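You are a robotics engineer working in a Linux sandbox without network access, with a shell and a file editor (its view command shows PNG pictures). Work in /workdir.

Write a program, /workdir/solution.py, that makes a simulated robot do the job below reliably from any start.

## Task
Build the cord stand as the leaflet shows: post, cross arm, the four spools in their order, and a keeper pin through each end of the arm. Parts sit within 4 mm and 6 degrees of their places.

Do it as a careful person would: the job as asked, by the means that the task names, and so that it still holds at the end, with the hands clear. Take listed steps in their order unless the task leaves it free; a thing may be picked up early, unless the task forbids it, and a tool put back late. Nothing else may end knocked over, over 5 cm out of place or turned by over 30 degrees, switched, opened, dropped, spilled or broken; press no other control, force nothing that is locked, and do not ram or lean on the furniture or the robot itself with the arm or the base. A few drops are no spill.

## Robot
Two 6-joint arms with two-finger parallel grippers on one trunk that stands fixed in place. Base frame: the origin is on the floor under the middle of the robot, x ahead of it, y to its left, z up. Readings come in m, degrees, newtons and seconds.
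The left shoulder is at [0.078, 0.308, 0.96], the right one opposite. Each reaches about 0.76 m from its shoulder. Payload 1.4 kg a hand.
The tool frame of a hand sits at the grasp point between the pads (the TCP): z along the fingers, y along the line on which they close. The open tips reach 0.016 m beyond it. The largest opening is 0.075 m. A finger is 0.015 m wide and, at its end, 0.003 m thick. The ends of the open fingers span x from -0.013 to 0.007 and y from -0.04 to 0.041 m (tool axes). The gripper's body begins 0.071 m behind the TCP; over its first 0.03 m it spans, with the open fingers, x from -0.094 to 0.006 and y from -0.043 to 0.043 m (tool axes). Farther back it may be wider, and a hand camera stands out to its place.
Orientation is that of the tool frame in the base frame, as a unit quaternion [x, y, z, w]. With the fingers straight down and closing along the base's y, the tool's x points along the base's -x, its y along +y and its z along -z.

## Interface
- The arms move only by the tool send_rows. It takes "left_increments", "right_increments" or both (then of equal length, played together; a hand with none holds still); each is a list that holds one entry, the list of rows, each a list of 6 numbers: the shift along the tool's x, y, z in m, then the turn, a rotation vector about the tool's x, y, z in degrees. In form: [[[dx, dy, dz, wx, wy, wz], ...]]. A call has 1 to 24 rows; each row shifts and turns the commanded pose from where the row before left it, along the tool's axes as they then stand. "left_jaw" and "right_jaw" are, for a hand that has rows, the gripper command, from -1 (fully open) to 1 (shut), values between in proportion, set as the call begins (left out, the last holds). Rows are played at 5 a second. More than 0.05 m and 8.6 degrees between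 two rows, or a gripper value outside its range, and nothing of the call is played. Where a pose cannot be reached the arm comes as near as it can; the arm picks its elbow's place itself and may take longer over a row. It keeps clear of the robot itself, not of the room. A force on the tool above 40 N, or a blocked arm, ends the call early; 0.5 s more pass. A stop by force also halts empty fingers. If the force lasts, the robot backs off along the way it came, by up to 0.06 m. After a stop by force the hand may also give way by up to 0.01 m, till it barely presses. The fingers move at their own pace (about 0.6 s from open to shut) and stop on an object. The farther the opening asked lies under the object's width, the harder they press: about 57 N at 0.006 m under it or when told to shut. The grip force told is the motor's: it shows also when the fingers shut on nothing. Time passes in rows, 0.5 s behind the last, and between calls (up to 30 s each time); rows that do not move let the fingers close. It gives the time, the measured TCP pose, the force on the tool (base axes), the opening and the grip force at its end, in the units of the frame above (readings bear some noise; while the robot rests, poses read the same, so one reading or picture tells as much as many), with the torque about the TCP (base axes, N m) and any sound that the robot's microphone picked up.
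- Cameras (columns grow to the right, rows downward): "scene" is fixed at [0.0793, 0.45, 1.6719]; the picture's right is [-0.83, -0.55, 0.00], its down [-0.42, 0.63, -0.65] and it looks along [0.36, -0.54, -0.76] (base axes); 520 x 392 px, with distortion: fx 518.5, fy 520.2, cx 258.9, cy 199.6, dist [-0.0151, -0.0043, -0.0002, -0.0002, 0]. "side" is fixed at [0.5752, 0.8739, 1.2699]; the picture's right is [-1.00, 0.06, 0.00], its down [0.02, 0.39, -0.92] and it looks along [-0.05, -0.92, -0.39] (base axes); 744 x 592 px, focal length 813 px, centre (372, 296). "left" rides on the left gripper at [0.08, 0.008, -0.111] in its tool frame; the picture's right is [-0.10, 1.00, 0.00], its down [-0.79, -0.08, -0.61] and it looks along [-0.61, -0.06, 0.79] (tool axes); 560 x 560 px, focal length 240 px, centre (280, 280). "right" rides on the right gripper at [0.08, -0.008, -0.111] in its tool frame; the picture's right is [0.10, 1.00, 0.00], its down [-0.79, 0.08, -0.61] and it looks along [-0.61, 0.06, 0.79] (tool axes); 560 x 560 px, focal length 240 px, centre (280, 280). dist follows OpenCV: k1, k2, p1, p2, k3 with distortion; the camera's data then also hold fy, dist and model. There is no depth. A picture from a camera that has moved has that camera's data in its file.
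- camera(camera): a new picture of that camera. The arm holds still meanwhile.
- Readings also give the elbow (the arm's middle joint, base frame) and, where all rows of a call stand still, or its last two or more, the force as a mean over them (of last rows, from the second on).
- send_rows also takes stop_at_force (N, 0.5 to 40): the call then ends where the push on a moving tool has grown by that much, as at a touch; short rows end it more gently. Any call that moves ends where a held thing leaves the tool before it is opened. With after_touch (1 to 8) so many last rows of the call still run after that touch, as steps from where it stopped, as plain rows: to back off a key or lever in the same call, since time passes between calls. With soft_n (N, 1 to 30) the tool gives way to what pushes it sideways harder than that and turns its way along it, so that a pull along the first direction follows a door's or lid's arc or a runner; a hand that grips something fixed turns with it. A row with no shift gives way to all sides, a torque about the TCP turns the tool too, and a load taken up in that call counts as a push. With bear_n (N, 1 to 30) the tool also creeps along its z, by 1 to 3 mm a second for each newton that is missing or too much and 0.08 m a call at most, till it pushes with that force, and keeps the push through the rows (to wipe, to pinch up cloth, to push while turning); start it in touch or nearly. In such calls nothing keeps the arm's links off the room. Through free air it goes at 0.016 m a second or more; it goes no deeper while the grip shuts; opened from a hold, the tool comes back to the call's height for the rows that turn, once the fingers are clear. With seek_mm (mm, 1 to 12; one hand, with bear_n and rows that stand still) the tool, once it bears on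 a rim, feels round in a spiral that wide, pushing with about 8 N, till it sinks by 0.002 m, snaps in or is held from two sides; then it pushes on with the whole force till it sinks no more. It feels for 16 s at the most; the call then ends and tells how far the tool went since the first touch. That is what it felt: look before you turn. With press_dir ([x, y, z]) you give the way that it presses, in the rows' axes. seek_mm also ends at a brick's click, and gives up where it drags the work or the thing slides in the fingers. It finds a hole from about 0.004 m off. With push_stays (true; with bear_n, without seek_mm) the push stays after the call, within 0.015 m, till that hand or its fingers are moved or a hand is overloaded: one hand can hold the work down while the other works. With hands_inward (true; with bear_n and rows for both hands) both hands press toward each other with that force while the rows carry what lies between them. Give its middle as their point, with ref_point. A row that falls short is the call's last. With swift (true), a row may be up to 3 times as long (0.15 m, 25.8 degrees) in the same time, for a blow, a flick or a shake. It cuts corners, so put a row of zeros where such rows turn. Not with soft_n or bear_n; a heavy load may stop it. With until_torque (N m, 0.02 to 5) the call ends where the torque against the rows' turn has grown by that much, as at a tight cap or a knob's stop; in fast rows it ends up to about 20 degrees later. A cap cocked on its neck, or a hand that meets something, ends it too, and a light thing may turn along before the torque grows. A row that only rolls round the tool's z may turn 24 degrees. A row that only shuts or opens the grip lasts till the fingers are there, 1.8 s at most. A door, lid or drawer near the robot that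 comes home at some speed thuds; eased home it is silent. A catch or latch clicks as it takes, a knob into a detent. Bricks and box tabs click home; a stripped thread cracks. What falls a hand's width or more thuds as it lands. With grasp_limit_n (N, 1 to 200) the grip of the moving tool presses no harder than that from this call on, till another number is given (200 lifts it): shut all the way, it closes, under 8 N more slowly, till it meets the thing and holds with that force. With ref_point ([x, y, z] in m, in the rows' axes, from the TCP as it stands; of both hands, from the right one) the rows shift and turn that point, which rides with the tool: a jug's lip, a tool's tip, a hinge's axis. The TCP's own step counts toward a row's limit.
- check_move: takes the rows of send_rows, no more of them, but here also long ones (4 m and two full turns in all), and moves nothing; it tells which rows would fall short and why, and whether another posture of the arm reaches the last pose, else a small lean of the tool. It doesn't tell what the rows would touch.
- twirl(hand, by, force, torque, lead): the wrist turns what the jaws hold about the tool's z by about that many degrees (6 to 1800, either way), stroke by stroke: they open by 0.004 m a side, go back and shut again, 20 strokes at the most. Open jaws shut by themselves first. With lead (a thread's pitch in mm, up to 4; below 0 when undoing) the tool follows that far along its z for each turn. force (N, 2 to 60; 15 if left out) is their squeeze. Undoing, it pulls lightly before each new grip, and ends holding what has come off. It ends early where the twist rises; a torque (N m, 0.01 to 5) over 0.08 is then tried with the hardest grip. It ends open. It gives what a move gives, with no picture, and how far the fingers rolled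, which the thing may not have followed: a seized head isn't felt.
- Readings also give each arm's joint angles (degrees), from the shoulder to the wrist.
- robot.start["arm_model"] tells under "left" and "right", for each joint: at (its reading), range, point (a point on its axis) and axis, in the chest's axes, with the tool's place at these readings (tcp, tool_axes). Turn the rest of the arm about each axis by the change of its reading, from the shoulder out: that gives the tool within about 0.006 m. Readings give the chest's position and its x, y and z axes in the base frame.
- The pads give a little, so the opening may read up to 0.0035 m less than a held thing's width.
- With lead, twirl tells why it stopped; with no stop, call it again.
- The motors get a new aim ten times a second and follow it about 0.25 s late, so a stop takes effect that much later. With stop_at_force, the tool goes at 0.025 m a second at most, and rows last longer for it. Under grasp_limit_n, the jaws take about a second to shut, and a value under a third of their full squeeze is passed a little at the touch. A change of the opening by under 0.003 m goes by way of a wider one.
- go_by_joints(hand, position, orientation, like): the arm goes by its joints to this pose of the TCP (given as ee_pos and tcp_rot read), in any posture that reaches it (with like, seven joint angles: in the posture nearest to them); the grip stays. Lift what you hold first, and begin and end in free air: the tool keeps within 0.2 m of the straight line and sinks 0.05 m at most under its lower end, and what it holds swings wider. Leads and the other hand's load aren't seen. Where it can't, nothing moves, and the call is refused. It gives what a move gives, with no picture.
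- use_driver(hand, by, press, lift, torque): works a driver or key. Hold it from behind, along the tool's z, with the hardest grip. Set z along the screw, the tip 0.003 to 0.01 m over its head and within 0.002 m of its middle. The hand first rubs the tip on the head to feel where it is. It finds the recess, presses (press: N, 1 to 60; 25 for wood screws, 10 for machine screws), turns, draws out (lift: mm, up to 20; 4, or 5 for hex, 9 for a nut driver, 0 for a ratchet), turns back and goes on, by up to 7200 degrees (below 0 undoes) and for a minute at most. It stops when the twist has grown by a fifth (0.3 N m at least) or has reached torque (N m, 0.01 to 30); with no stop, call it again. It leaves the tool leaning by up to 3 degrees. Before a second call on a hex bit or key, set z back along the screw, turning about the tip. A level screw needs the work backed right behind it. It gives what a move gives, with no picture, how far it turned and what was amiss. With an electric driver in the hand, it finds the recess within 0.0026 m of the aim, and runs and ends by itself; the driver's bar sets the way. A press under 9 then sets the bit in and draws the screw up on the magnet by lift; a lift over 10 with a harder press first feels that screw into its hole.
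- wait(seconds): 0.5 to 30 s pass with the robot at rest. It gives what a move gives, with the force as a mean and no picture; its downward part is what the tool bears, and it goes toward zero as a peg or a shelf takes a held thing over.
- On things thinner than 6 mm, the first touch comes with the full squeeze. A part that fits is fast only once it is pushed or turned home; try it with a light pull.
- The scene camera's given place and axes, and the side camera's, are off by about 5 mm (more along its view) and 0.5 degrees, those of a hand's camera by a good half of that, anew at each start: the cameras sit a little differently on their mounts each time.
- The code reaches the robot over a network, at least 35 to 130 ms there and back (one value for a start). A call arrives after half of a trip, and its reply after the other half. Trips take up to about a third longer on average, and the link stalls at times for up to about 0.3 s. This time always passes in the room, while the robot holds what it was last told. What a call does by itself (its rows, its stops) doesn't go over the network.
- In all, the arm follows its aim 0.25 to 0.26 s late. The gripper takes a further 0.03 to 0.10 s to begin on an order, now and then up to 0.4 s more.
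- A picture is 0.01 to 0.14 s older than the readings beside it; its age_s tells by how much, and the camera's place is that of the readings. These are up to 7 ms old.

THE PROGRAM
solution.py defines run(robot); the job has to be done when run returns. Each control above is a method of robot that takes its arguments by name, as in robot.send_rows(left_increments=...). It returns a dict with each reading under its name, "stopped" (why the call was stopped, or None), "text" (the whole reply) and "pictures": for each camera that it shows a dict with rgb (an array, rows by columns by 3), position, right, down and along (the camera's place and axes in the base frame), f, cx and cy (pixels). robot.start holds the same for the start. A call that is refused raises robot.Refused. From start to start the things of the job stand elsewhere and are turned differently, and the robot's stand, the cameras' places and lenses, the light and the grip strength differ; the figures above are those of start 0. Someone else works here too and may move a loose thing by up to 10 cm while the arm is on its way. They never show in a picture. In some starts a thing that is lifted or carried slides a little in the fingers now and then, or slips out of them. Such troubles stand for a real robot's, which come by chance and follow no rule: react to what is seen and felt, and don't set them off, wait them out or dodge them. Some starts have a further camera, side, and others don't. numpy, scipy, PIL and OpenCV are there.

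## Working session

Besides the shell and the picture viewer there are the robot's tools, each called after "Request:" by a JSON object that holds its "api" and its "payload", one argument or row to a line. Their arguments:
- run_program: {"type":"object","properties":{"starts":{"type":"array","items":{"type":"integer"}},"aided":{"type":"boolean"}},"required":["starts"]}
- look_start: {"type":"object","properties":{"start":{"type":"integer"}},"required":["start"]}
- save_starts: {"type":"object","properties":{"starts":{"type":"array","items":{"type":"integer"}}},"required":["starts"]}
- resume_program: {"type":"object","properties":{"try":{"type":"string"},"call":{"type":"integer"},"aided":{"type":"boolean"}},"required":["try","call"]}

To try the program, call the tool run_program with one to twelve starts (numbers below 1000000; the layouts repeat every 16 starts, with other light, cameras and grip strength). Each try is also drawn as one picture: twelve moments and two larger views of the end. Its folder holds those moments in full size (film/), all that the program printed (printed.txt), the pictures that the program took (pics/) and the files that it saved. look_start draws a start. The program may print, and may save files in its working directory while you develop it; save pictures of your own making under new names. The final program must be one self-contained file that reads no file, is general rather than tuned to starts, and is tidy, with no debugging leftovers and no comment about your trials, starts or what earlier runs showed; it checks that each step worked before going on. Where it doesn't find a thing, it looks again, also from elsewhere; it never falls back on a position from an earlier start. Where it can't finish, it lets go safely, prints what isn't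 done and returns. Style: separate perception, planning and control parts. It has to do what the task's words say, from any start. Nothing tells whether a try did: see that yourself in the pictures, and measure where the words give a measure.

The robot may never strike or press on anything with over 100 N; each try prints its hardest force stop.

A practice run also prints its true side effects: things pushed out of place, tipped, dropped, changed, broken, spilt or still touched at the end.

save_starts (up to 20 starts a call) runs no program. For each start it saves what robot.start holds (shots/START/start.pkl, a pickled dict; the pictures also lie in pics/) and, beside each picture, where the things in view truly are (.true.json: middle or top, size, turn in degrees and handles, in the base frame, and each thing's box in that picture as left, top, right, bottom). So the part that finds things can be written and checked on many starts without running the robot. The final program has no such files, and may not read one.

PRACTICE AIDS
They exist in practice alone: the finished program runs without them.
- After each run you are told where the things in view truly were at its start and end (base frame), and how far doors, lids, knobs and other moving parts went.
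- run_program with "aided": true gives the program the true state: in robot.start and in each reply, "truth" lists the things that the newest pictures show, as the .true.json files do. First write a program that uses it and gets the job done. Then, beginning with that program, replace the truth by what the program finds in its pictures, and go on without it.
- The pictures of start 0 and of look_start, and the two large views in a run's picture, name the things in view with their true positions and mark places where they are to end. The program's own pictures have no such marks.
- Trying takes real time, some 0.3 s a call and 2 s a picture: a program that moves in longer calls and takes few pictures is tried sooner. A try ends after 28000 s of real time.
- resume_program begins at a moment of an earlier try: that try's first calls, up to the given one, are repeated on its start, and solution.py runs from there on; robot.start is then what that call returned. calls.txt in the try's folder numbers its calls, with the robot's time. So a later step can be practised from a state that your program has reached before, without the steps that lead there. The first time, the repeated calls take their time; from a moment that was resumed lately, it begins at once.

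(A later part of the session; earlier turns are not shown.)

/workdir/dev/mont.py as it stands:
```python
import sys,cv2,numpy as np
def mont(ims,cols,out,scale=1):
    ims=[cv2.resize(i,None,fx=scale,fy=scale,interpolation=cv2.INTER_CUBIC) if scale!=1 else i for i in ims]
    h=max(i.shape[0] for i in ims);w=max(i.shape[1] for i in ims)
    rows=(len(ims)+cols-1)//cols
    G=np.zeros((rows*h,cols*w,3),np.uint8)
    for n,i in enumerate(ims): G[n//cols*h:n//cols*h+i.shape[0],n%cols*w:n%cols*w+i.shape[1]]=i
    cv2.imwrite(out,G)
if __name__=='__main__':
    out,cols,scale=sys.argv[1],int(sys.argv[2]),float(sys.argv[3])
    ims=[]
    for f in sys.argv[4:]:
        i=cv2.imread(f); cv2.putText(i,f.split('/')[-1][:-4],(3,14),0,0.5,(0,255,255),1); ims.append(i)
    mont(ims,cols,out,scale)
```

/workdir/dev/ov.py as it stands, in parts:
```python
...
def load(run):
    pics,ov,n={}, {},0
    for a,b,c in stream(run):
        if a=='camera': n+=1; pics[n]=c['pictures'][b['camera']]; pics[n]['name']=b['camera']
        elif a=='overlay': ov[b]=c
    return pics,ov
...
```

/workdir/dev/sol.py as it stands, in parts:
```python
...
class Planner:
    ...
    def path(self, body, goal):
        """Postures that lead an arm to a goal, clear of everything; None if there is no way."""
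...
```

```bash
cd /workdir; cat dev/ov.py; sed -n 1,422p src/f_eyes.py
```

```text
"""ov.py RUN n[,x,y,r] ... -> v/ov.png : pictures with the last fitted edges"""
import sys,pickle,cv2,numpy as np,glob
sys.path.insert(0,'/workdir/dev')
from mont import mont
def stream(run):
    f=open(glob.glob(f'/workdir/runs/{run}*')[0]+'/log.pkl','rb')
    while True:
        try: yield pickle.load(f)
        except Exception: return
def load(run):
    pics,ov,n={}, {},0
    for a,b,c in stream(run):
        if a=='camera': n+=1; pics[n]=c['pictures'][b['camera']]; pics[n]['name']=b['camera']
        elif a=='overlay': ov[b]=c
    return pics,ov
def draw(p,sets,scale,plain=False):
    im=cv2.resize(cv2.imdecode(p['rgb'],1)[...,::-1].copy(),None,fx=scale,fy=scale,interpolation=cv2.INTER_CUBIC)
    for P,F,Tr,R in ([] if plain else sets):
        for a,b,t,x in zip(P,F,Tr,R):
            a=np.int32(((np.clip(a,-999,2000)+.5)*scale-.5)*16); b=np.int32(((b+.5)*scale-.5)*16)
            col=(0,255,0) if t>.2 and abs(x)<1 else (0,0,255) if t>.2 else (255,0,255)
            if t>.2 and abs(x)>=1: cv2.line(im,a,b,col,1,cv2.LINE_AA,4)
            cv2.circle(im,a,12,col,-1,cv2.LINE_AA,4)
    return im
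if __name__=='__main__':
    pics,ov=load(sys.argv[1]); ims=[]; args=[a for a in sys.argv[2:] if a[0]!='-']; size=560 if len(args)>2 else 760
    if len(args)>6: size=400
    for a in args:
        n,x,y,r=(list(map(int,a.split(',')))+[280,280,280])[:4]; s=size/(2*r)
        im=draw(pics[n],ov.get(n,[]),s,'-p' in sys.argv); im=cv2.copyMakeBorder(im,900,900,900,900,0)
        im=im[900+int((y-r)*s):,900+int((x-r)*s):][:size,:size].copy(); cv2.putText(im,f"{n} {pics[n]['name']}",(4,16),0,.55,(0,255,255),1); ims.append(im)
    mont(ims,min(len(ims),2 if len(ims) in (2,4) else 3 if len(ims)<=6 else 4),'/workdir/v/ov.png')


# ----------------------------------------------------------------------------
# Looking: the board, the hands' true places, and the parts
# ----------------------------------------------------------------------------

def lookup(image, pixels, outside):
    """Nearest-pixel values of an image."""
    index = np.round(np.clip(pixels, -2, 9999)).astype(int)
    within = (index >= 0).all(-1) & (index < image.shape[1::-1]).all(-1)
    return np.where(within, image[index[..., 1] * within, index[..., 0] * within], outside)


def wide(image):
    """Only those bright areas of a map that are wider than any part, or that run off its rim."""
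    padded = np.pad(image, 20, constant_values=1)
    return cv2.morphologyEx(padded, cv2.MORPH_OPEN, np.ones((21, 21)))[20:-20, 20:-20]


class Evidence:
    """How much better each pixel of a view suits a part than what is known to be there."""

    def __init__(self, view, things):
        self.view = view
        self.depth, stuff = view.expect(things)
        self.usual = np.zeros(stuff.shape, np.float32)
        for known in np.unique(stuff):
            self.usual[stuff == known] = colour_odds(view.tones[stuff == known], known)
        self.plain = cv2.morphologyEx(stuff.astype(np.uint8), cv2.MORPH_GRADIENT, np.ones((3, 3))) == 0
        self.floor = (stuff != TABLE) | (self.usual > np.maximum(colour_odds(view.tones, STEEL), 0))
        self._gains = {}

    def gain(self, stuff):
        if stuff not in self._gains:
            odds = colour_odds(self.view.tones, stuff) - self.usual
            self._gains[stuff] = (np.tanh(odds / 3) * self.plain).astype(np.float32)
        return self._gains[stuff]

    def visible(self, points):
        """Pixels of world points, their distances, and which of them nothing known hides."""
        pixels, depth = self.view.project(points)
        distance = norm(points - self.view.eye.world()[:3, 3])
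        return pixels, distance, (depth > 0.03) & (lookup(self.depth, pixels, 0) > distance - 4 * MM)

    def vote(self, shape, T):
        """For each pose of a shape: the gain over its visible skin, and that skin's size in pixels."""
        points = apply(T, shape.skin)
        pixels, distance, seen = self.visible(points)
        normals = shape.skin_normals @ np.swapaxes(T[..., :3, :3], -1, -2)
        facing = ((self.view.eye.world()[:3, 3] - points) * normals).sum(-1) / distance
        area = seen * np.maximum(facing, 0) * shape.skin_area * (self.view.f / distance) ** 2
        gains = np.zeros(area.shape)
        for stuff in np.unique(shape.skin_stuff):
            some = shape.skin_stuff == stuff
            gains[..., some] = lookup(self.gain(stuff), pixels[..., some, :], 0)
        return (gains * area).sum(-1), area.sum(-1)


class Finder:
    """Searches a set of views for parts whose place is not known."""

    def __init__(self, world, views, *doubted):
        self.world, self.views = world, views
        self.evidence = [Evidence(view, world.things(*doubted)) for view in views]
        self.off_table = wide(1 - self._from_above(0, lambda e: e.floor)[0]) > 0.55

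    def leaflet(self):
        """A solid that covers the leaflet: the wide thing behind the board, leaning away."""
        cells = self.world.cells[::2, ::2]
        behind = self.off_table & (cells[..., 0] > BOARD_HALF[0] * MM) & (np.abs(cells[..., 1]) < 0.42)
        _, labels, stats, _ = cv2.connectedComponentsWithStats(behind.astype(np.uint8))
        if len(stats) < 2 or stats[1:, cv2.CC_STAT_AREA].max() < 100:
            return None
        patch = cells[labels == 1 + stats[1:, cv2.CC_STAT_AREA].argmax()]
        base = at_height(cv2.convexHull(patch.astype(np.float32))[:, 0], -BOARD_THICK * MM)
        shape = Shape(10)
        shape.solids.append(Solid(np.vstack([base, base + (0.2, 0, 0), base + (0.12, 0, 0.24)]), ANY))
        return Node(np.eye(4), self.world.board, shape.done())

    def _from_above(self, height, image_of):
        """An image of every view, laid on the map at a height and averaged; and the number of views."""
        world = self.world
        level = np.minimum(world.heights, 0)[::2, ::2, None] + height
        points = apply(world.board.T, np.dstack([world.cells[::2, ::2], level]))
        total, count = np.zeros(level.shape[:2], np.float32), np.zeros(level.shape[:2], np.float32)
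        for evidence in self.evidence:
            pixels, distance, seen = evidence.visible(points)
            weight = seen * np.minimum(evidence.view.f / distance / 600, 1)
            total += weight * lookup(image_of(evidence), pixels, 0)
            count += weight
        return total / (count + 0.2), points

    def _candidates(self, rest, near):
        """Places and headings (x, y, yaw) at which the map shows the patch of a part lying so."""
        cell = 2 * self.world.CELL
        gain, points = self._from_above(rest.height, lambda e: np.max([e.gain(s) for s in rest.stuffs], 0))
        gain = np.where(self.off_table, -0.5, gain - 2 * wide(np.maximum(cv2.dilate(gain, np.ones((3, 3))), 0)))
        reach = int(rest.length / cell / 2) + 2
        offsets = np.dstack(np.mgrid[-reach:reach + 1, -reach:reach + 1]) * cell
        yaws = np.arange(0, 180, 3 if rest.length > 2 * rest.width else 180) * DEG
        responses = []
        for yaw in yaws:
            along = np.abs(offsets @ spin(2, yaw)[:2, :2])
            kernel = np.clip((np.array([rest.length, rest.width]) / 2 - along) / cell + 0.5, 0, 1).prod(2)
            responses.append(cv2.filter2D(gain.astype(np.float32), -1, kernel / kernel.sum()))
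        best, heading = np.max(responses, 0), yaws[np.argmax(responses, 0)]
        if near is not None:
            best[norm(points[..., :2] - near[0][:2]) > near[1]] = -1
        found = []
        while len(found) < 3 and best.max() > 0.08:
            at = np.unravel_index(best.argmax(), best.shape)
            found.append((*points[at][:2], heading[at] + np.arctan2(*self.world.board.T[1::-1, 0])))
            best[norm(points[..., :2] - points[at][:2]) < max(0.02, rest.length / 3)] = -1
        return found

    def merit(self, shape, T):
        """The mean gain over the shape's skin; a pose that shows little of it counts for less."""
        votes = [evidence.vote(shape, T) for evidence in self.evidence]
        return sum(gain / np.sqrt(area + 20) for gain, area in votes)

    def colours(self, thing):
        """From 1 where all pixels have a thing's colours to -1 where all show what lies behind it."""
        gain, area = np.sum([evidence.vote(thing.shape, thing.world()) for evidence in self.evidence], 0)
        return gain / (area + 1e-6)

    def _settle(self, part, rest, x, y, yaw):
        """The resting pose near a candidate that best explains the colours."""
        def poses(v):
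            R = spin(2, v[:, 2]) @ spin(1, v[:, 3]) @ spin(0, v[:, 4])
            return self.world.set_down(pose(R, at_height(v[:, :2], 0)) @ rest.T, part.shape)

        def score(v):
            return self.merit(part.shape, poses(v)) - 0.15 * ((v[:, 3:] / rest.sway) ** 2).sum(1)

        long = rest.length > 2 * rest.width
        yaws = yaw + np.arange(0, 360, 180 if long else 15) * DEG
        first = np.array([(x, y, a, 0, 0) for a in yaws])
        sigmas = np.r_[5 * MM, 5 * MM, (2 if long else 20) * DEG, rest.sway]
        best, merit = climb(score, first[score(first).argmax()], np.diag(sigmas ** 2), 5, 80)
        return merit, poses(best[None])[0]

    def _best_pose(self, part, near):
        """The pose of a part that suits the views best, with its covariance; or None."""
        world = self.world
        guesses = [self._settle(part, rest, *at) for rest in part.kind.rests for at in self._candidates(rest, near)]
        guesses = [T for _, T in sorted(guesses, key=lambda guess: -guess[0])[:4]]
        guesses += world.sockets(part) if near is None else [part.T]
        others, results = world.things(part), []
        for T in guesses:
            trial = Node(T, None, part.shape, loose_doubt(part.kind, T, 2.5, 5))
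            sets, (cov,) = fit(self.views, [trial], others + [trial], [trial], 4)
            share, length = support(sets, trial)
            colours = self.colours(trial)
            room = min(thing.shape.distance(apply(inv(thing.world()) @ trial.T, part.shape.probes)).min()
                       for thing in others if thing is not world.board)
            if share > 0.58 and length > 40 and colours > 0.1 and room > -4 * MM:
                results.append((share + 0.5 * colours, trial.T, cov))
        return max(results, key=lambda result: result[0])[1:] if results else None

    def find(self, part, near=None):
        """Look for one part, anywhere or within near = (point, radius). True if it was found."""
        best = self._best_pose(part, near)
        if best is not None:
            (part.T, part.cov), part.parent, part.state, part.seat = best, None, "loose", None
            self.evidence = [Evidence(view, self.world.things()) for view in self.views]
        return best is not None

    def foot(self):
        """Where on the board the foot stands, if it is not where it was."""
        foot = self.world.foot

        def poses(v):
            return foot.T @ pose(spin(2, v[:, 2]), at_height(v[:, :2], 0))

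        cov = np.diag(np.array([0.05, 0.05, 12 * DEG]) ** 2)
        best, _ = climb(lambda v: self.merit(foot.shape, foot.parent.T @ poses(v)), np.zeros(3), cov, 8, 150)
        return poses(best[None])[0]


FITS = 0.5


def in_axes_of(T, cov):
    """A covariance given in the outer frame's axes, as seen in the axes of T."""
    R = block_diag(T[:3, :3], T[:3, :3])
    return R.T @ cov @ R


def about_centre(kind, cov):
    """A part's covariance from that of its middle; a round part's spin is not estimated."""
    if kind.round:
        cov = cov.copy()
        cov[5, :], cov[:, 5], cov[5, 5] = 0, 0, (0.05 * DEG) ** 2
    to_centre = adjoint(pose(p=kind.shape.centre))
    return to_centre @ cov @ to_centre.T


def loose_doubt(kind, T, mm, degrees):
    """Covariance for a part that lies at about T: its height is known better than its place."""
    return about_centre(kind, in_axes_of(T, spread(mm, mm, mm / 2.5, degrees / 1.5, degrees / 1.5, degrees)))


def grip_doubt(kind, T, mm, degrees):
    """Covariance for a part at about T in the tool frame: it slides and turns between the pads."""
    to_part = adjoint(inv(T))
    cov = to_part @ spread(mm, mm / 5, mm, degrees / 4, degrees, degrees / 4) @ to_part.T
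    return about_centre(kind, cov) if kind.round else cov


def refit(views, part, scene, mean, doubts, restarts):
    """Measure a part that is expected at mean, doubting that more and more until it fits every view.

    Returns the share of its outline that shows, or None if too little of it is in view.
    The part is left as it was unless the share is at least FITS.
    """
    last, cov = part.T, part.cov
    near = about_centre(part.kind, spread(0.8, 0.8, 0.8, 1.5, 1.5, 1.5))
    others = np.random.default_rng(4).multivariate_normal(np.zeros(6), doubts[1], restarts, method="eigh")
    trials = [(doubts[0], (last, near))] + [(doubt, None) for doubt in doubts[1:]]
    trials += [(doubts[-1], (nudge(mean, x * (1 + 2 * k / restarts)), near)) for k, x in enumerate(others)]
    results = []
    for doubt, head_start in trials:
        part.T, part.cov = mean, doubt
        sets, (after,) = fit(views, [part], scene, [part], 4, head_start)
        share, length = support(sets, part)
        x = gap(mean, part.T)
        price = 0.05 * bool(results) + 0.02 * np.sqrt(x @ np.linalg.solve(doubts[1], x))
        results.append((share - price - (length < 40), share, length, part.T, after))
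        if all(found >= 0.72 * total - 4 for found, total in map(Edges.tally, sets)):
            break
    _, share, length, T, after = max(results, key=lambda result: result[0])
    part.T, part.cov = (T, after) if share >= FITS and length >= 40 else (last, cov)
    return share if length >= (40 if share >= FITS else 70) else None


class Eyes:
    """Takes pictures and keeps the world and the bodies true to them."""

    def __init__(self, robot, world, bodies):
        self.robot, self.world, self.bodies = robot, world, bodies
        self.fixed = {}
        for name in ("scene", "side"):
            picture = robot.start["pictures"].get(name)
            if picture is not None:
                axes = np.column_stack([picture["right"], picture["down"], picture["along"]])
                self.fixed[name] = Node(pose(Rotation.from_matrix(axes).as_matrix(), picture["position"]),
                                        cov=spread(8, 8, 14, 0.7, 0.7, 0.7))

    def _take(self, name):
        picture = self.robot.camera(camera=name)["pictures"][name]
        own = self.bodies.get(name)
        pieces = [piece for body in self.bodies.values() if body is not own for piece in body.pieces()]
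        if own is None:
            return View(picture, self.fixed[name], pieces)
        return View(picture, own.eye, pieces + own.fingers + [own.palm])

    def _blueness(self, view):
        """+1 where a view shows the board, -1 where it doesn't, 0 where the robot is in the way."""
        free = cv2.erode((view.expect([])[1] == ANY).astype(np.uint8), np.ones((9, 9)))
        blue = np.tanh(6 * (view.tones[..., 2] - view.tones[..., 1] - 0.18))
        return cv2.GaussianBlur(blue * free, (0, 0), 2)

    def _board_pattern(self):
        """Points on and around the board, in its frame, with +1 for those that are blue."""
        world = self.world
        points = np.dstack([world.cells, world.heights])[::5, ::5].reshape(-1, 3)
        signs = np.where(world.stuffs[::5, ::5].ravel() == BOARD, 1.0, -1.0)
        near = (np.abs(points[:, :2]) < (np.array(BOARD_HALF) + 45) * MM).all(1)
        return points[near], signs[near]

    def find_board(self, with_hands):
        """Place the board, and with it the world. Returns the fixed cameras' views, or None."""
        views = [self._take(name) for name in list(self.fixed) + list(self.bodies) * with_hands]
        maps = [self._blueness(view) for view in views]
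        points, signs = self._board_pattern()

        def poses(v):
            return pose(spin(2, v[:, 3]), v[:, :3])

        def score(v):
            placed = apply(poses(v), points)
            agree = sum(lookup(image, view.project(placed)[0], 0) @ signs for view, image in zip(views, maps))
            return agree - 8 * ((v[:, 2] - 0.75) / 0.015) ** 2

        cov = np.diag(np.array([0.08, 0.12, 0.01, 6 * DEG]) ** 2)
        best, agreement = climb(score, np.array([0.47, 0, 0.75, 0]), cov, 9)
        if agreement < 0.25 * len(points):
            return None
        self.world.board.T = poses(best[None])[0]
        return [view for view in views[:len(self.fixed)] if self._register(view, view.eye, True) is not None]

    def _align(self, view, node):
        """Bring a camera whose place is known only roughly near enough for the edges to be found."""
        points, signs = self._board_pattern()
        points = apply(self.world.board.T, points)
        first, eye_in_node = node.T, inv(node.world()) @ view.eye.world()
        depth = view.project(points)[1]
        weights = signs * np.clip(view.f / np.maximum(depth, 0.1) / 600, 0, 1.5) * (depth > 0.05)
        image, precision = self._blueness(view), np.linalg.inv(node.cov)

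        def score(x):
            local = apply(inv(nudge(first, x) @ eye_in_node), points)
            pixels = view.centre + view.f * local[..., :2] / np.maximum(local[..., 2:], 1e-3)
            return lookup(image, pixels, 0) @ weights - 2 * ((x @ precision) * x).sum(1)

        return nudge(first, climb(score, np.zeros(6), 1.5 * node.cov, 8)[0])

    def _register(self, view, node, rough):
        """Fit a camera's node to the board and the foot. Returns its covariance then, or None."""
        world = self.world
        landmarks = [world.board, world.foot]
        first, cov, foot, tones = node.T, node.cov, world.foot.T, view.tones
        searches = [(1, 0.6), (9, 0.6)]
        for wider, need in searches if rough else [(0, 0.6), *searches, (0, 0.35)]:
            node.cov = cov * max(wider, 1)
            view.tones = tones.copy()
            node.T = guess = self._align(view, node) if wider else first
            view.balance(view.expect(world.things())[1])
            node.T = first
            sets, (after, foot_after) = fit([view], landmarks, world.things(), [node, world.foot], 5,
                                            (guess, spread(5, 5, 5, 1, 1, 1)) if wider else None)
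            share, length = support(sets, *landmarks)
            board_share, board_length = support(sets, world.board)
            if share > need or (board_share > 0.75 and board_length > 300) or (length < 100 and not wider):
                world.foot.cov = foot_after + spread(0.1, 0.1, 0.001, 0.001, 0.001, 0.05)
                self._follow_foot(view, *support(sets, world.foot))
                information = np.linalg.inv(after) - np.linalg.inv(node.cov) + np.linalg.inv(cov)
                node.cov = after + spread(0.1, 0.1, 0.1, 0.01, 0.01, 0.01)
                return np.linalg.inv(information)
            node.T, node.cov, world.foot.T = first, cov, foot
        return None

    def _follow_foot(self, view, share, length):
        """If the foot doesn't show where it stood, look for where it has gone."""
        world, foot = self.world, self.world.foot
        if share > 0.5 or length < 300:
            return
        last, cov = foot.T, foot.cov
        for search in (False, True):
            foot.T = last
            foot.T = Finder(world, [view], foot).foot() if search else last
            foot.cov = spread(5, 5, 0.05, 0.02, 0.02, 3)
            sets, (after,) = fit([view], [foot], world.things(), [foot], 6)
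            note("FOOT", share, length, support(sets, foot), gap(last, foot.T) / POSE_UNITS)
            if support(sets, foot)[0] > 0.75:
                foot.cov = after + spread(1, 1, 0.001, 0.001, 0.001, 0.5)
                world.chart()
                return
        foot.T, foot.cov = last, cov

    def _fit_mount(self, view, body):
        """The fingers' outline tells how the camera sits on the hand."""
        sets, (cov,) = fit([view], body.fingers, [], [body.eye], 4)
        if support(sets, *body.fingers)[0] > 0.75:
            body.mount, body.mount_cov = body.eye.T, cov + spread(0.2, 0.2, 0.2, 0.02, 0.02, 0.02)
            body.mount_pictures += 1
        body.eye.T = body.mount

    def look(self, name):
        """A new picture with its camera placed by what it shows, or None if it can't be placed."""
        view = self._take(name)
        body = self.bodies.get(name)
        if body is None:
            return None if self._register(view, view.eye, False) is None else view
        if body.mount_pictures < 3 and body.held is None and body.opening > 0.07:
            self._fit_mount(view, body)
        tool, predicted, before = body.tool, body.tool.T, body.tool.cov
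        after = self._register(view, tool, np.trace(before[3:, 3:]) > (1.2 * DEG) ** 2)
        if after is None:
            return None
        body.model.absorb(body.H, before, after, gap(predicted, tool.T))
        body.q = body.model.ik(tool.T)
        return view

    def measure(self, views, part):
        """Measure a part whose pose is about known. Returns the share of it that shows, or None."""
        kind, T, scene = part.kind, part.T, self.world.things()
        if part.state == "built":
            doubts = [about_centre(kind, wider * part.seat.play) for wider in (1, 1, 12)]
            return refit(views, part, scene, part.seat.T, doubts, 4)
        if part.state == "held":
            doubts = [part.cov + grip_doubt(kind, T, *by) for by in ((0.3, 0.7), (2.5, 5), (6, 12))]
            return refit(views, part, scene, T, doubts, 10)
        doubts = [part.cov + loose_doubt(kind, T, *by) for by in ((0.8, 1.5), (3, 6), (7, 12))]
        return refit(views, part, scene, T, doubts, 0)

    def review(self, view):
        """Measure the loose parts that show well in a view; those that have gone are lost.

        From afar, a part is left as it was if its outline or its colours still show there.
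        """
        for part in self.world.with_state("loose"):
            pixels, depth = view.project(apply(part.T, part.shape.corners))
            if 0.03 < depth.min() < 0.42 and view.inside(pixels).mean() > 0.6:
                before, centre, afar = (part.T, part.cov), part.centre(), depth.min() > 0.22
                share = self.measure([view], part)
                if share is not None and share < 0.72:
                    finder = Finder(self.world, [view], part)
                    colours = finder.colours(part)
                    note("      colours", part.name, colours, afar)
                    found = (afar and colours > 0.3) or finder.find(part, (part.centre(), 0.04))
                    if not found and share < FITS and colours < (-0.2 if afar else 0.25):
                        part.state = "lost"
                if afar and norm(part.centre() - centre) < 3 * MM:
                    part.T, part.cov = before

    def find_in_seat(self, views, part):
        """Look for a part all along its way into its seat. True if it is there."""
        seat, results = part.seat, []
        doubt = about_centre(part.kind, seat.play + spread(0.5, 0.5, 2.5, 1, 1, 1))
        for out in np.arange(0, seat.depth - 3 * MM, 6 * MM):
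            trial = Node(seat.T @ shift(z=out), seat.base, part.shape, doubt)
            sets, (cov,) = fit(views, [trial], self.world.things(part) + [trial], [trial], 4)
            share, length = support(sets, trial)
            results.append((share * (length > 30), trial.T, cov))
            if results[-1][0] > 0.85:
                break
        share, T, cov = max(results, key=lambda result: result[0])
        note("   in seat", share, len(results), gap(seat.T, T) / POSE_UNITS)
        if share > 0.55:
            part.T, part.cov, part.parent, part.state = T, cov, seat.base, "built"
        return share > 0.55
```

```bash
cd /workdir; cat src/d_fit.py src/c_colour.py
```

```text
# ----------------------------------------------------------------------------
# Fitting shapes to pictures
# ----------------------------------------------------------------------------

class Node:
    """A rigid frame placed relative to a parent, with the covariance of that placement."""

    def __init__(self, T, parent=None, shape=None, cov=None):
        self.T, self.parent, self.shape, self.cov = T, parent, shape, cov

    def world(self):
        return self.T if self.parent is None else self.parent.world() @ self.T

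    def chain(self):
        return [self] + ([] if self.parent is None else self.parent.chain())

    def hang_on(self, parent):
        """Change the parent and stay in place."""
        T = self.world()
        self.parent, self.T = parent, T if parent is None else inv(parent.world()) @ T


def cast(things, origin, rays):
    """Distance, material and index of the thing that each unit ray meets first."""
    depth = np.full(len(rays), np.inf)
    stuff = np.full(len(rays), ANY)
    owner = np.full(len(rays), -1)
    for index, thing in enumerate(things):
        T = thing.world()
        eye = apply(inv(T), origin)
        to = apply(T, thing.shape.centre) - origin
        near = np.flatnonzero(to @ to - (rays @ to) ** 2 < thing.shape.radius ** 2)
        local = rays[near] @ T[:3, :3]
        for solid in thing.shape.solids if len(near) else ():
            to = solid.centre - eye
            some = np.flatnonzero(to @ to - (local @ to) ** 2 < solid.radius ** 2)
            if len(some):
                t = solid.entry(eye, local[some])
                nearer = t < depth[near[some]]
                hit = near[some[nearer]]
                depth[hit], stuff[hit], owner[hit] = t[nearer], solid.stuff, index
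    return depth, stuff, owner


def sample(image, pixels):
    """Bilinear samples of an image at a 2-d array of pixels."""
    pixels = pixels.astype(np.float32)
    return cv2.remap(image, pixels[..., 0], pixels[..., 1], cv2.INTER_LINEAR, borderMode=cv2.BORDER_REPLICATE)


class View:
    """A picture, the node that carries its camera, and the robot's pieces as they then stood."""

    COARSE = 3

    def __init__(self, picture, eye, robot):
        self.eye, self.robot = eye, robot
        self.f = picture["f"]
        self.centre = np.array([picture["cx"], picture["cy"]]) - 0.5
        rgb = picture["rgb"].astype(np.float32)
        if "dist" in picture:
            lens = np.array([[self.f, 0, self.centre[0]], [0, picture["fy"], self.centre[1]], [0, 0, 1]])
            square = lens.copy()
            square[1, 1] = self.f
            maps = cv2.initUndistortRectifyMap(lens, np.array(picture["dist"], float), None, square,
                                               rgb.shape[1::-1], cv2.CV_32FC1)
            rgb = cv2.remap(rgb, *maps, cv2.INTER_LINEAR, borderMode=cv2.BORDER_REPLICATE)
        self.rgb = rgb
        self.size = np.array(rgb.shape[1::-1])
        log = np.log(cv2.GaussianBlur(rgb, (0, 0), 0.6) + 10)
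        self.tones = np.dstack([log.mean(2), log[..., 0] - log[..., 1], log[..., 2] - log[..., 1]])

    def project(self, points):
        """Pixels and depths of world points."""
        T = self.eye.world()
        local = (points - T[:3, 3]) @ T[:3, :3]
        return self.centre + self.f * local[..., :2] / np.maximum(local[..., 2:], 1e-3), local[..., 2]

    def rays(self, pixels):
        """The camera's place and the unit rays through pixels, in the world."""
        T = self.eye.world()
        flat = (pixels - self.centre) / self.f
        return T[:3, 3], unit(np.concatenate([flat, np.ones_like(flat[..., :1])], -1) @ T[:3, :3].T)

    def inside(self, pixels, border=3):
        return ((pixels >= border) & (pixels <= self.size - 1 - border)).all(-1)

    def expect(self, things):
        """Per pixel: how far off the nearest of these things and of the robot is, and its material."""
        step = self.COARSE
        grid = np.dstack(np.meshgrid(*[np.arange(step // 2, n + step, step) for n in self.size]))
        depth, stuff, _ = cast(things + self.robot, *self.rays(grid.reshape(-1, 2)))
        return [a.reshape(grid.shape[:2]).repeat(step, 0).repeat(step, 1)[:self.size[1], :self.size[0]]
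                for a in (depth, stuff)]

    def balance(self, stuff):
        """Take the light's colour and strength out, by where the table and the board are expected."""
        casts, counts = [], []
        for known in (TABLE, BOARD):
            tones = self.tones[::4, ::4][stuff[::4, ::4] == known]
            own, other = (norm((tones - usual_tone(k))[:, 1:]) for k in (known, TABLE + BOARD - known))
            tones = tones[(own < other) & (own < 0.33)]
            if len(tones) > 30:
                casts.append(np.median(tones, 0) - usual_tone(known))
                counts.append(min(len(tones), 600))
        if casts:
            self.tones -= np.average(casts, 0, counts).astype(np.float32)


class Edges:
    """The edge samples of one thing that a view should show, and where it does show them."""

    def __init__(self, view, thing, scene):
        self.view, self.thing = view, thing
        shape, T = thing.shape, thing.world()
        origin = view.eye.world()[:3, 3]
        sight = unit(apply(inv(T), origin) - shape.points)
        facing1, facing2 = (sight * shape.face1).sum(1), (sight * shape.face2).sum(1)
        keep = ((facing1 > 0) != (facing2 > 0)) | (shape.sharp & (facing1 > 0) & (facing2 > 0))
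        keep &= ~shape.marked | (facing1 > 0.25)
        index = np.flatnonzero(keep)
        pixels, depth = view.project(apply(T, shape.points[index]))
        seen = view.inside(pixels) & (depth > 0.03)
        index, pixels = index[seen], pixels[seen]
        points = shape.points[index]
        along = view.project(apply(T, points + 1e-4 * shape.tangents[index]))[0] - pixels
        outward = view.project(apply(T, points + 1e-4 * shape.out[index]))[0] - pixels
        span = norm(along) * shape.lengths[index] / 1e-4
        normals = unit(along[:, ::-1] * [1, -1])
        normals *= np.where((normals * outward).sum(1) < 0, -1, 1)[:, None]
        rays = view.rays(np.vstack([pixels, pixels - 1.2 * normals, pixels + 2.5 * normals]))[1]
        reach, stuff, owner = (a.reshape(3, -1) for a in cast(scene + view.robot, origin, rays))
        distance = norm(apply(T, points) - origin)
        own, marked = shape.stuff[index], shape.marked[index]
        good = (reach[0] > distance - 1.5 * MM) & (marked | (stuff[2] != own))
        good &= marked | (reach[2] > distance - 4 * MM) & (reach[1] > distance - 20 * MM)
        good &= ~marked | (owner[2] == owner[0]) | (reach[2] > distance)
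        self.index, self.points, self.normals = index[good], points[good], normals[good]
        self.inner, self.outer = own[good], stuff[2][good]
        self.weights = np.minimum(span[good], 8) / 8
        self.found = pixels[good]
        self.trust = np.zeros(len(self.index))

    def residuals(self):
        pixels = self.view.project(apply(self.thing.world(), self.points))[0]
        return ((self.found - pixels) * self.normals).sum(1)

    def jacobian(self, free):
        """Motion of the samples across their edges, in pixels per nudge of each free node."""
        eye = self.view.eye.world()
        points = apply(self.thing.world(), self.points)
        local = apply(inv(eye), points)
        z = local[:, 2:]
        pull = np.c_[self.normals, -(self.normals * local[:, :2]).sum(1, keepdims=True) / z]
        pull = (self.view.f / z * pull) @ eye[:3, :3].T
        J = np.zeros((len(points), 6 * len(free)))
        for i, node in enumerate(free):
            sign = (node in self.thing.chain()) - (node in self.view.eye.chain())
            if sign:
                T = node.world()
                J[:, 6 * i:6 * i + 3] = sign * pull @ T[:3, :3]
                J[:, 6 * i + 3:6 * i + 6] = sign * np.cross(points - T[:3, 3], pull) @ T[:3, :3]
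        return J

    def search(self, sigmas):
        """Look across each edge, about as far as its place is uncertain, for the colour step."""
        if not len(self.points):
            return
        view, rows = self.view, np.arange(len(self.points))
        pixels = view.project(apply(self.thing.world(), self.points))[0]
        reach = int(np.clip(2.5 * np.percentile(sigmas, 90), 3, 24)) + 3
        steps = np.arange(-2 * reach, 2 * reach + 1) / 2
        lines = pixels[:, None] + steps[:, None] * self.normals[:, None]
        side = self.normals[:, None, ::-1] * [1, -1]
        colour = (sample(view.rgb, lines - side) + sample(view.rgb, lines) + sample(view.rgb, lines + side)) / 3
        slope = np.zeros(colour.shape[:2])
        slope[:, 2:-2] = norm(colour[:, 4:] - colour[:, :-4] + colour[:, 3:-1] - colour[:, 1:-3])
        contrast = slope / (colour.mean(2) + 40)
        tones, match = sample(view.tones, lines), np.zeros_like(slope)
        for stuff in np.union1d(self.inner, self.outer):
            sign = (self.inner == stuff).astype(int) - (self.outer == stuff)
            some = np.flatnonzero(sign)
            match[some] += sign[some, None] * colour_odds(tones[some], stuff, shaded=True)
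        dark = (self.inner == HOLE) | (self.inner == HAND)
        match[dark] = 8 * (tones[dark, :, :1].mean(1) - tones[dark, :, 0])
        match = np.tanh(match / 3)
        step = np.zeros_like(slope)
        step[:, 5:-5] = (match[:, :-10] + match[:, 2:-8] - match[:, 8:-2] - match[:, 10:]) / 4
        peak = np.zeros(slope.shape, bool)
        peak[:, 5:-5] = (slope[:, 5:-5] >= slope[:, 4:-6]) & (slope[:, 5:-5] > slope[:, 6:-4])
        plain = ((self.inner == STEEL) | (self.outer == STEEL))[:, None]
        merit = np.clip(np.where(plain, 0.4 + 0.6 * step, 0.05 + step), 0, 1) * np.clip(contrast / 0.3, 0, 1)
        score = peak * merit * np.exp(-0.5 * (steps / (1.0 + 1.5 * sigmas[:, None])) ** 2)
        best = np.clip(score.argmax(1), 1, len(steps) - 2)
        before, at, after = slope[rows, best - 1], slope[rows, best], slope[rows, best + 1]
        offset = steps[best] + np.clip(0.25 * (after - before) / (2 * at - before - after + 1e-6), -0.25, 0.25)
        self.found = pixels + offset[:, None] * self.normals
        self.trust = np.where(score[rows, best] > 0.01, merit[rows, best], 0) * view.inside(self.found, 1)

    def tally(self):
        """The length of outline that was found in its place, and that which should have been."""
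        found = (np.abs(self.residuals()) < 1.0) & (self.trust > 0.2)
        faint = np.isin(self.inner, (BLACK, HOLE)) & np.isin(self.outer, (ANY, BLACK, HAND, PLATE))
        faint |= (self.inner == STEEL) & np.isin(self.outer, (HAND, PLATE, BLACK, BLACK_CORD))
        return 8 * self.weights @ found, 8 * self.weights @ np.where(faint & ~found, 0.3, 1)


def support(sets, *things):
    """Share of the things' expected outline that was found in its place, and its length in pixels."""
    found, total = np.sum([(0, 1e-9)] + [edges.tally() for edges in sets if edges.thing in things], 0)
    return found / total, total


EDGE_NOISE = 0.6


def fit(views, things, scene, free, rounds=5, head_start=None):
    """Move the free nodes until the things' outlines meet the views; the nodes' covariances are priors.

    head_start is a better guess for the first node, with its covariance. Returns the edges as
    last matched, and the covariance of each free node after the fit.
    """
    means = [node.T.copy() for node in free]
    prior = block_diag(*[np.linalg.inv(node.cov) for node in free])
    doubt = block_diag(*[node.cov for node in free])
    if head_start is not None:
        free[0].T = head_start[0]
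        doubt[:6, :6] = np.linalg.inv(prior[:6, :6] + np.linalg.inv(head_start[1]))
    sets, information = [], prior
    for _ in range(rounds):
        sets = [Edges(view, thing, scene) for view in views for thing in things]
        J = np.vstack([edges.jacobian(free) for edges in sets])
        sigmas = np.sqrt(((J @ doubt) * J).sum(1))
        for edges, part in zip(sets, np.split(sigmas, np.cumsum([len(e.points) for e in sets])[:-1])):
            edges.search(part)
        weights = np.concatenate([edges.weights * edges.trust for edges in sets]) / EDGE_NOISE ** 2
        for scale in (1.0, 0.5, 0.25, 0.12):
            residuals = np.concatenate([edges.residuals() for edges in sets])
            w = weights / (1 + (residuals / (0.5 + scale * sigmas)) ** 2) ** 2
            information = prior + J.T @ (J * w[:, None])
            back = np.concatenate([gap(node.T, mean) for node, mean in zip(free, means)])
            x = np.linalg.solve(information, J.T @ (w * residuals) + prior @ back)
            for node, part in zip(free, x.reshape(-1, 6)):
                node.T = nudge(node.T, part)
        doubt = 0.2 * doubt + np.linalg.inv(information)
    after = np.linalg.inv(information)
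    return sets, [after[6 * i:6 * i + 6, 6 * i:6 * i + 6] for i in range(len(free))]


def climb(score, mean, cov, rounds=6, count=200):
    """Random search that narrows down on the best-scoring vector; returns it and its score."""
    random, best = np.random.default_rng(1), mean
    for _ in range(rounds):
        trials = np.vstack([best, random.multivariate_normal(mean, cov, count, method="eigh")])
        scores = score(trials)
        elite = trials[np.argsort(-scores)[:count // 10]]
        best, mean, cov = elite[0], elite.mean(0), 0.15 * cov + np.cov(elite.T)
    return best, scores.max()


# ============================================================================
# PERCEPTION
# ============================================================================
# A pixel's tone is its log brightness, its log red over green and its log blue over green.
# Per material: the usual tone, its spread, and the correlation of the last two.

TONES = {
    TABLE: ((5.17, 0.07, -0.24), (0.24, 0.025, 0.035), -0.3),
    BOARD: ((4.84, -0.22, 0.13), (0.24, 0.035, 0.035), -0.5),
    WOOD: ((4.83, 0.19, -0.37), (0.38, 0.056, 0.077), -0.8),
    PLATE: ((4.45, -0.04, 0.00), (0.25, 0.027, 0.030), -0.2),
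    STEEL: ((4.95, -0.03, -0.04), (0.35, 0.036, 0.053), -0.7),
    HOLE: ((3.30, 0.10, -0.10), (0.45, 0.300, 0.300), 0.0),
    YELLOW: ((4.87, 0.14, -1.02), (0.30, 0.050, 0.210), -0.6),
    HAND: ((4.00, -0.01, -0.06), (0.50, 0.055, 0.075), -0.6),
    RED: ((4.11, 1.08, -0.12), (0.30, 0.120, 0.060), -0.3),
    BLACK: ((3.80, -0.01, -0.03), (0.31, 0.042, 0.058), -0.6),
    BLUE: ((4.28, -0.48, 0.61), (0.32, 0.085, 0.080), -0.7),
    GREEN: ((4.12, -0.76, -0.64), (0.30, 0.110, 0.090), 0.4),
    RED_CORD: ((5.00, 0.45, -0.07), (0.30, 0.110, 0.032), -0.4),
    BLACK_CORD: ((4.78, -0.02, -0.04), (0.38, 0.025, 0.033), -0.3),
    BLUE_CORD: ((5.06, -0.22, 0.29), (0.30, 0.050, 0.055), -0.6),
    GREEN_CORD: ((5.00, -0.36, -0.30), (0.28, 0.070, 0.060), 0.7),
}


def usual_tone(stuff):
    return np.array(TONES[stuff][0], np.float32)


def colour_odds(tones, stuff, shaded=False):
    """Log odds that pixels show this material and not just anything; in shade, colours may be darker."""
    if stuff == ANY:
        return np.zeros(tones.shape[:-1], np.float32)
    _, sigmas, rho = TONES[stuff]
    light, red, blue = np.moveaxis((tones - usual_tone(stuff)) / np.float32(sigmas), -1, 0)
    if shaded and norm(usual_tone(stuff)[1:]) > 0.2:
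        light = np.maximum(light, 0.45 * light)
    off = light ** 2 + red ** 2 + (blue - rho * red) ** 2 / (1 - rho ** 2)
    peak = float(0.05 / np.prod(sigmas) / np.sqrt(1 - rho ** 2))
    return np.log(peak * (1 + off / 4) ** -3.5 + 0.03)
```

```bash
cd /workdir; python dev/ov.py 019 86 87 120 121 && cp v/ov.png v/ov_a.png; python - <<'E'
import sys; sys.path.insert(0,'/workdir/dev')
from ov import *
pics,ov=load('019')
for n in (86,87,120,121):
    for P,F,T,R in ov[n]:
        if len(P): print(n,len(P),P.mean(0), ((T>.2)&(abs(R)<1)).mean())
E
```

```text
86 19 [414.857      7.104726] 0.0
86 66 [257.60132 220.93121] 0.2878787878787879
86 35 [280.2523  268.80847] 0.0
87 363 [399.89658 198.89316] 0.8567493112947658
87 319 [324.0652  143.55237] 0.9435736677115988
87 73 [302.0571  198.77232] 0.9178082191780822
87 176 [283.0805  216.69618] 0.13636363636363635
120 98 [227.45125 215.60645] 0.6224489795918368
120 93 [279.39673 256.10504] 0.4731182795698925
121 333 [244.47827 143.16023] 0.9819819819819819
121 366 [240.57242 144.8447 ] 0.9371584699453552
121 90 [269.37784 184.83974] 0.5666666666666667
121 127 [285.29526 199.4224 ] 0.25196850393700787
```

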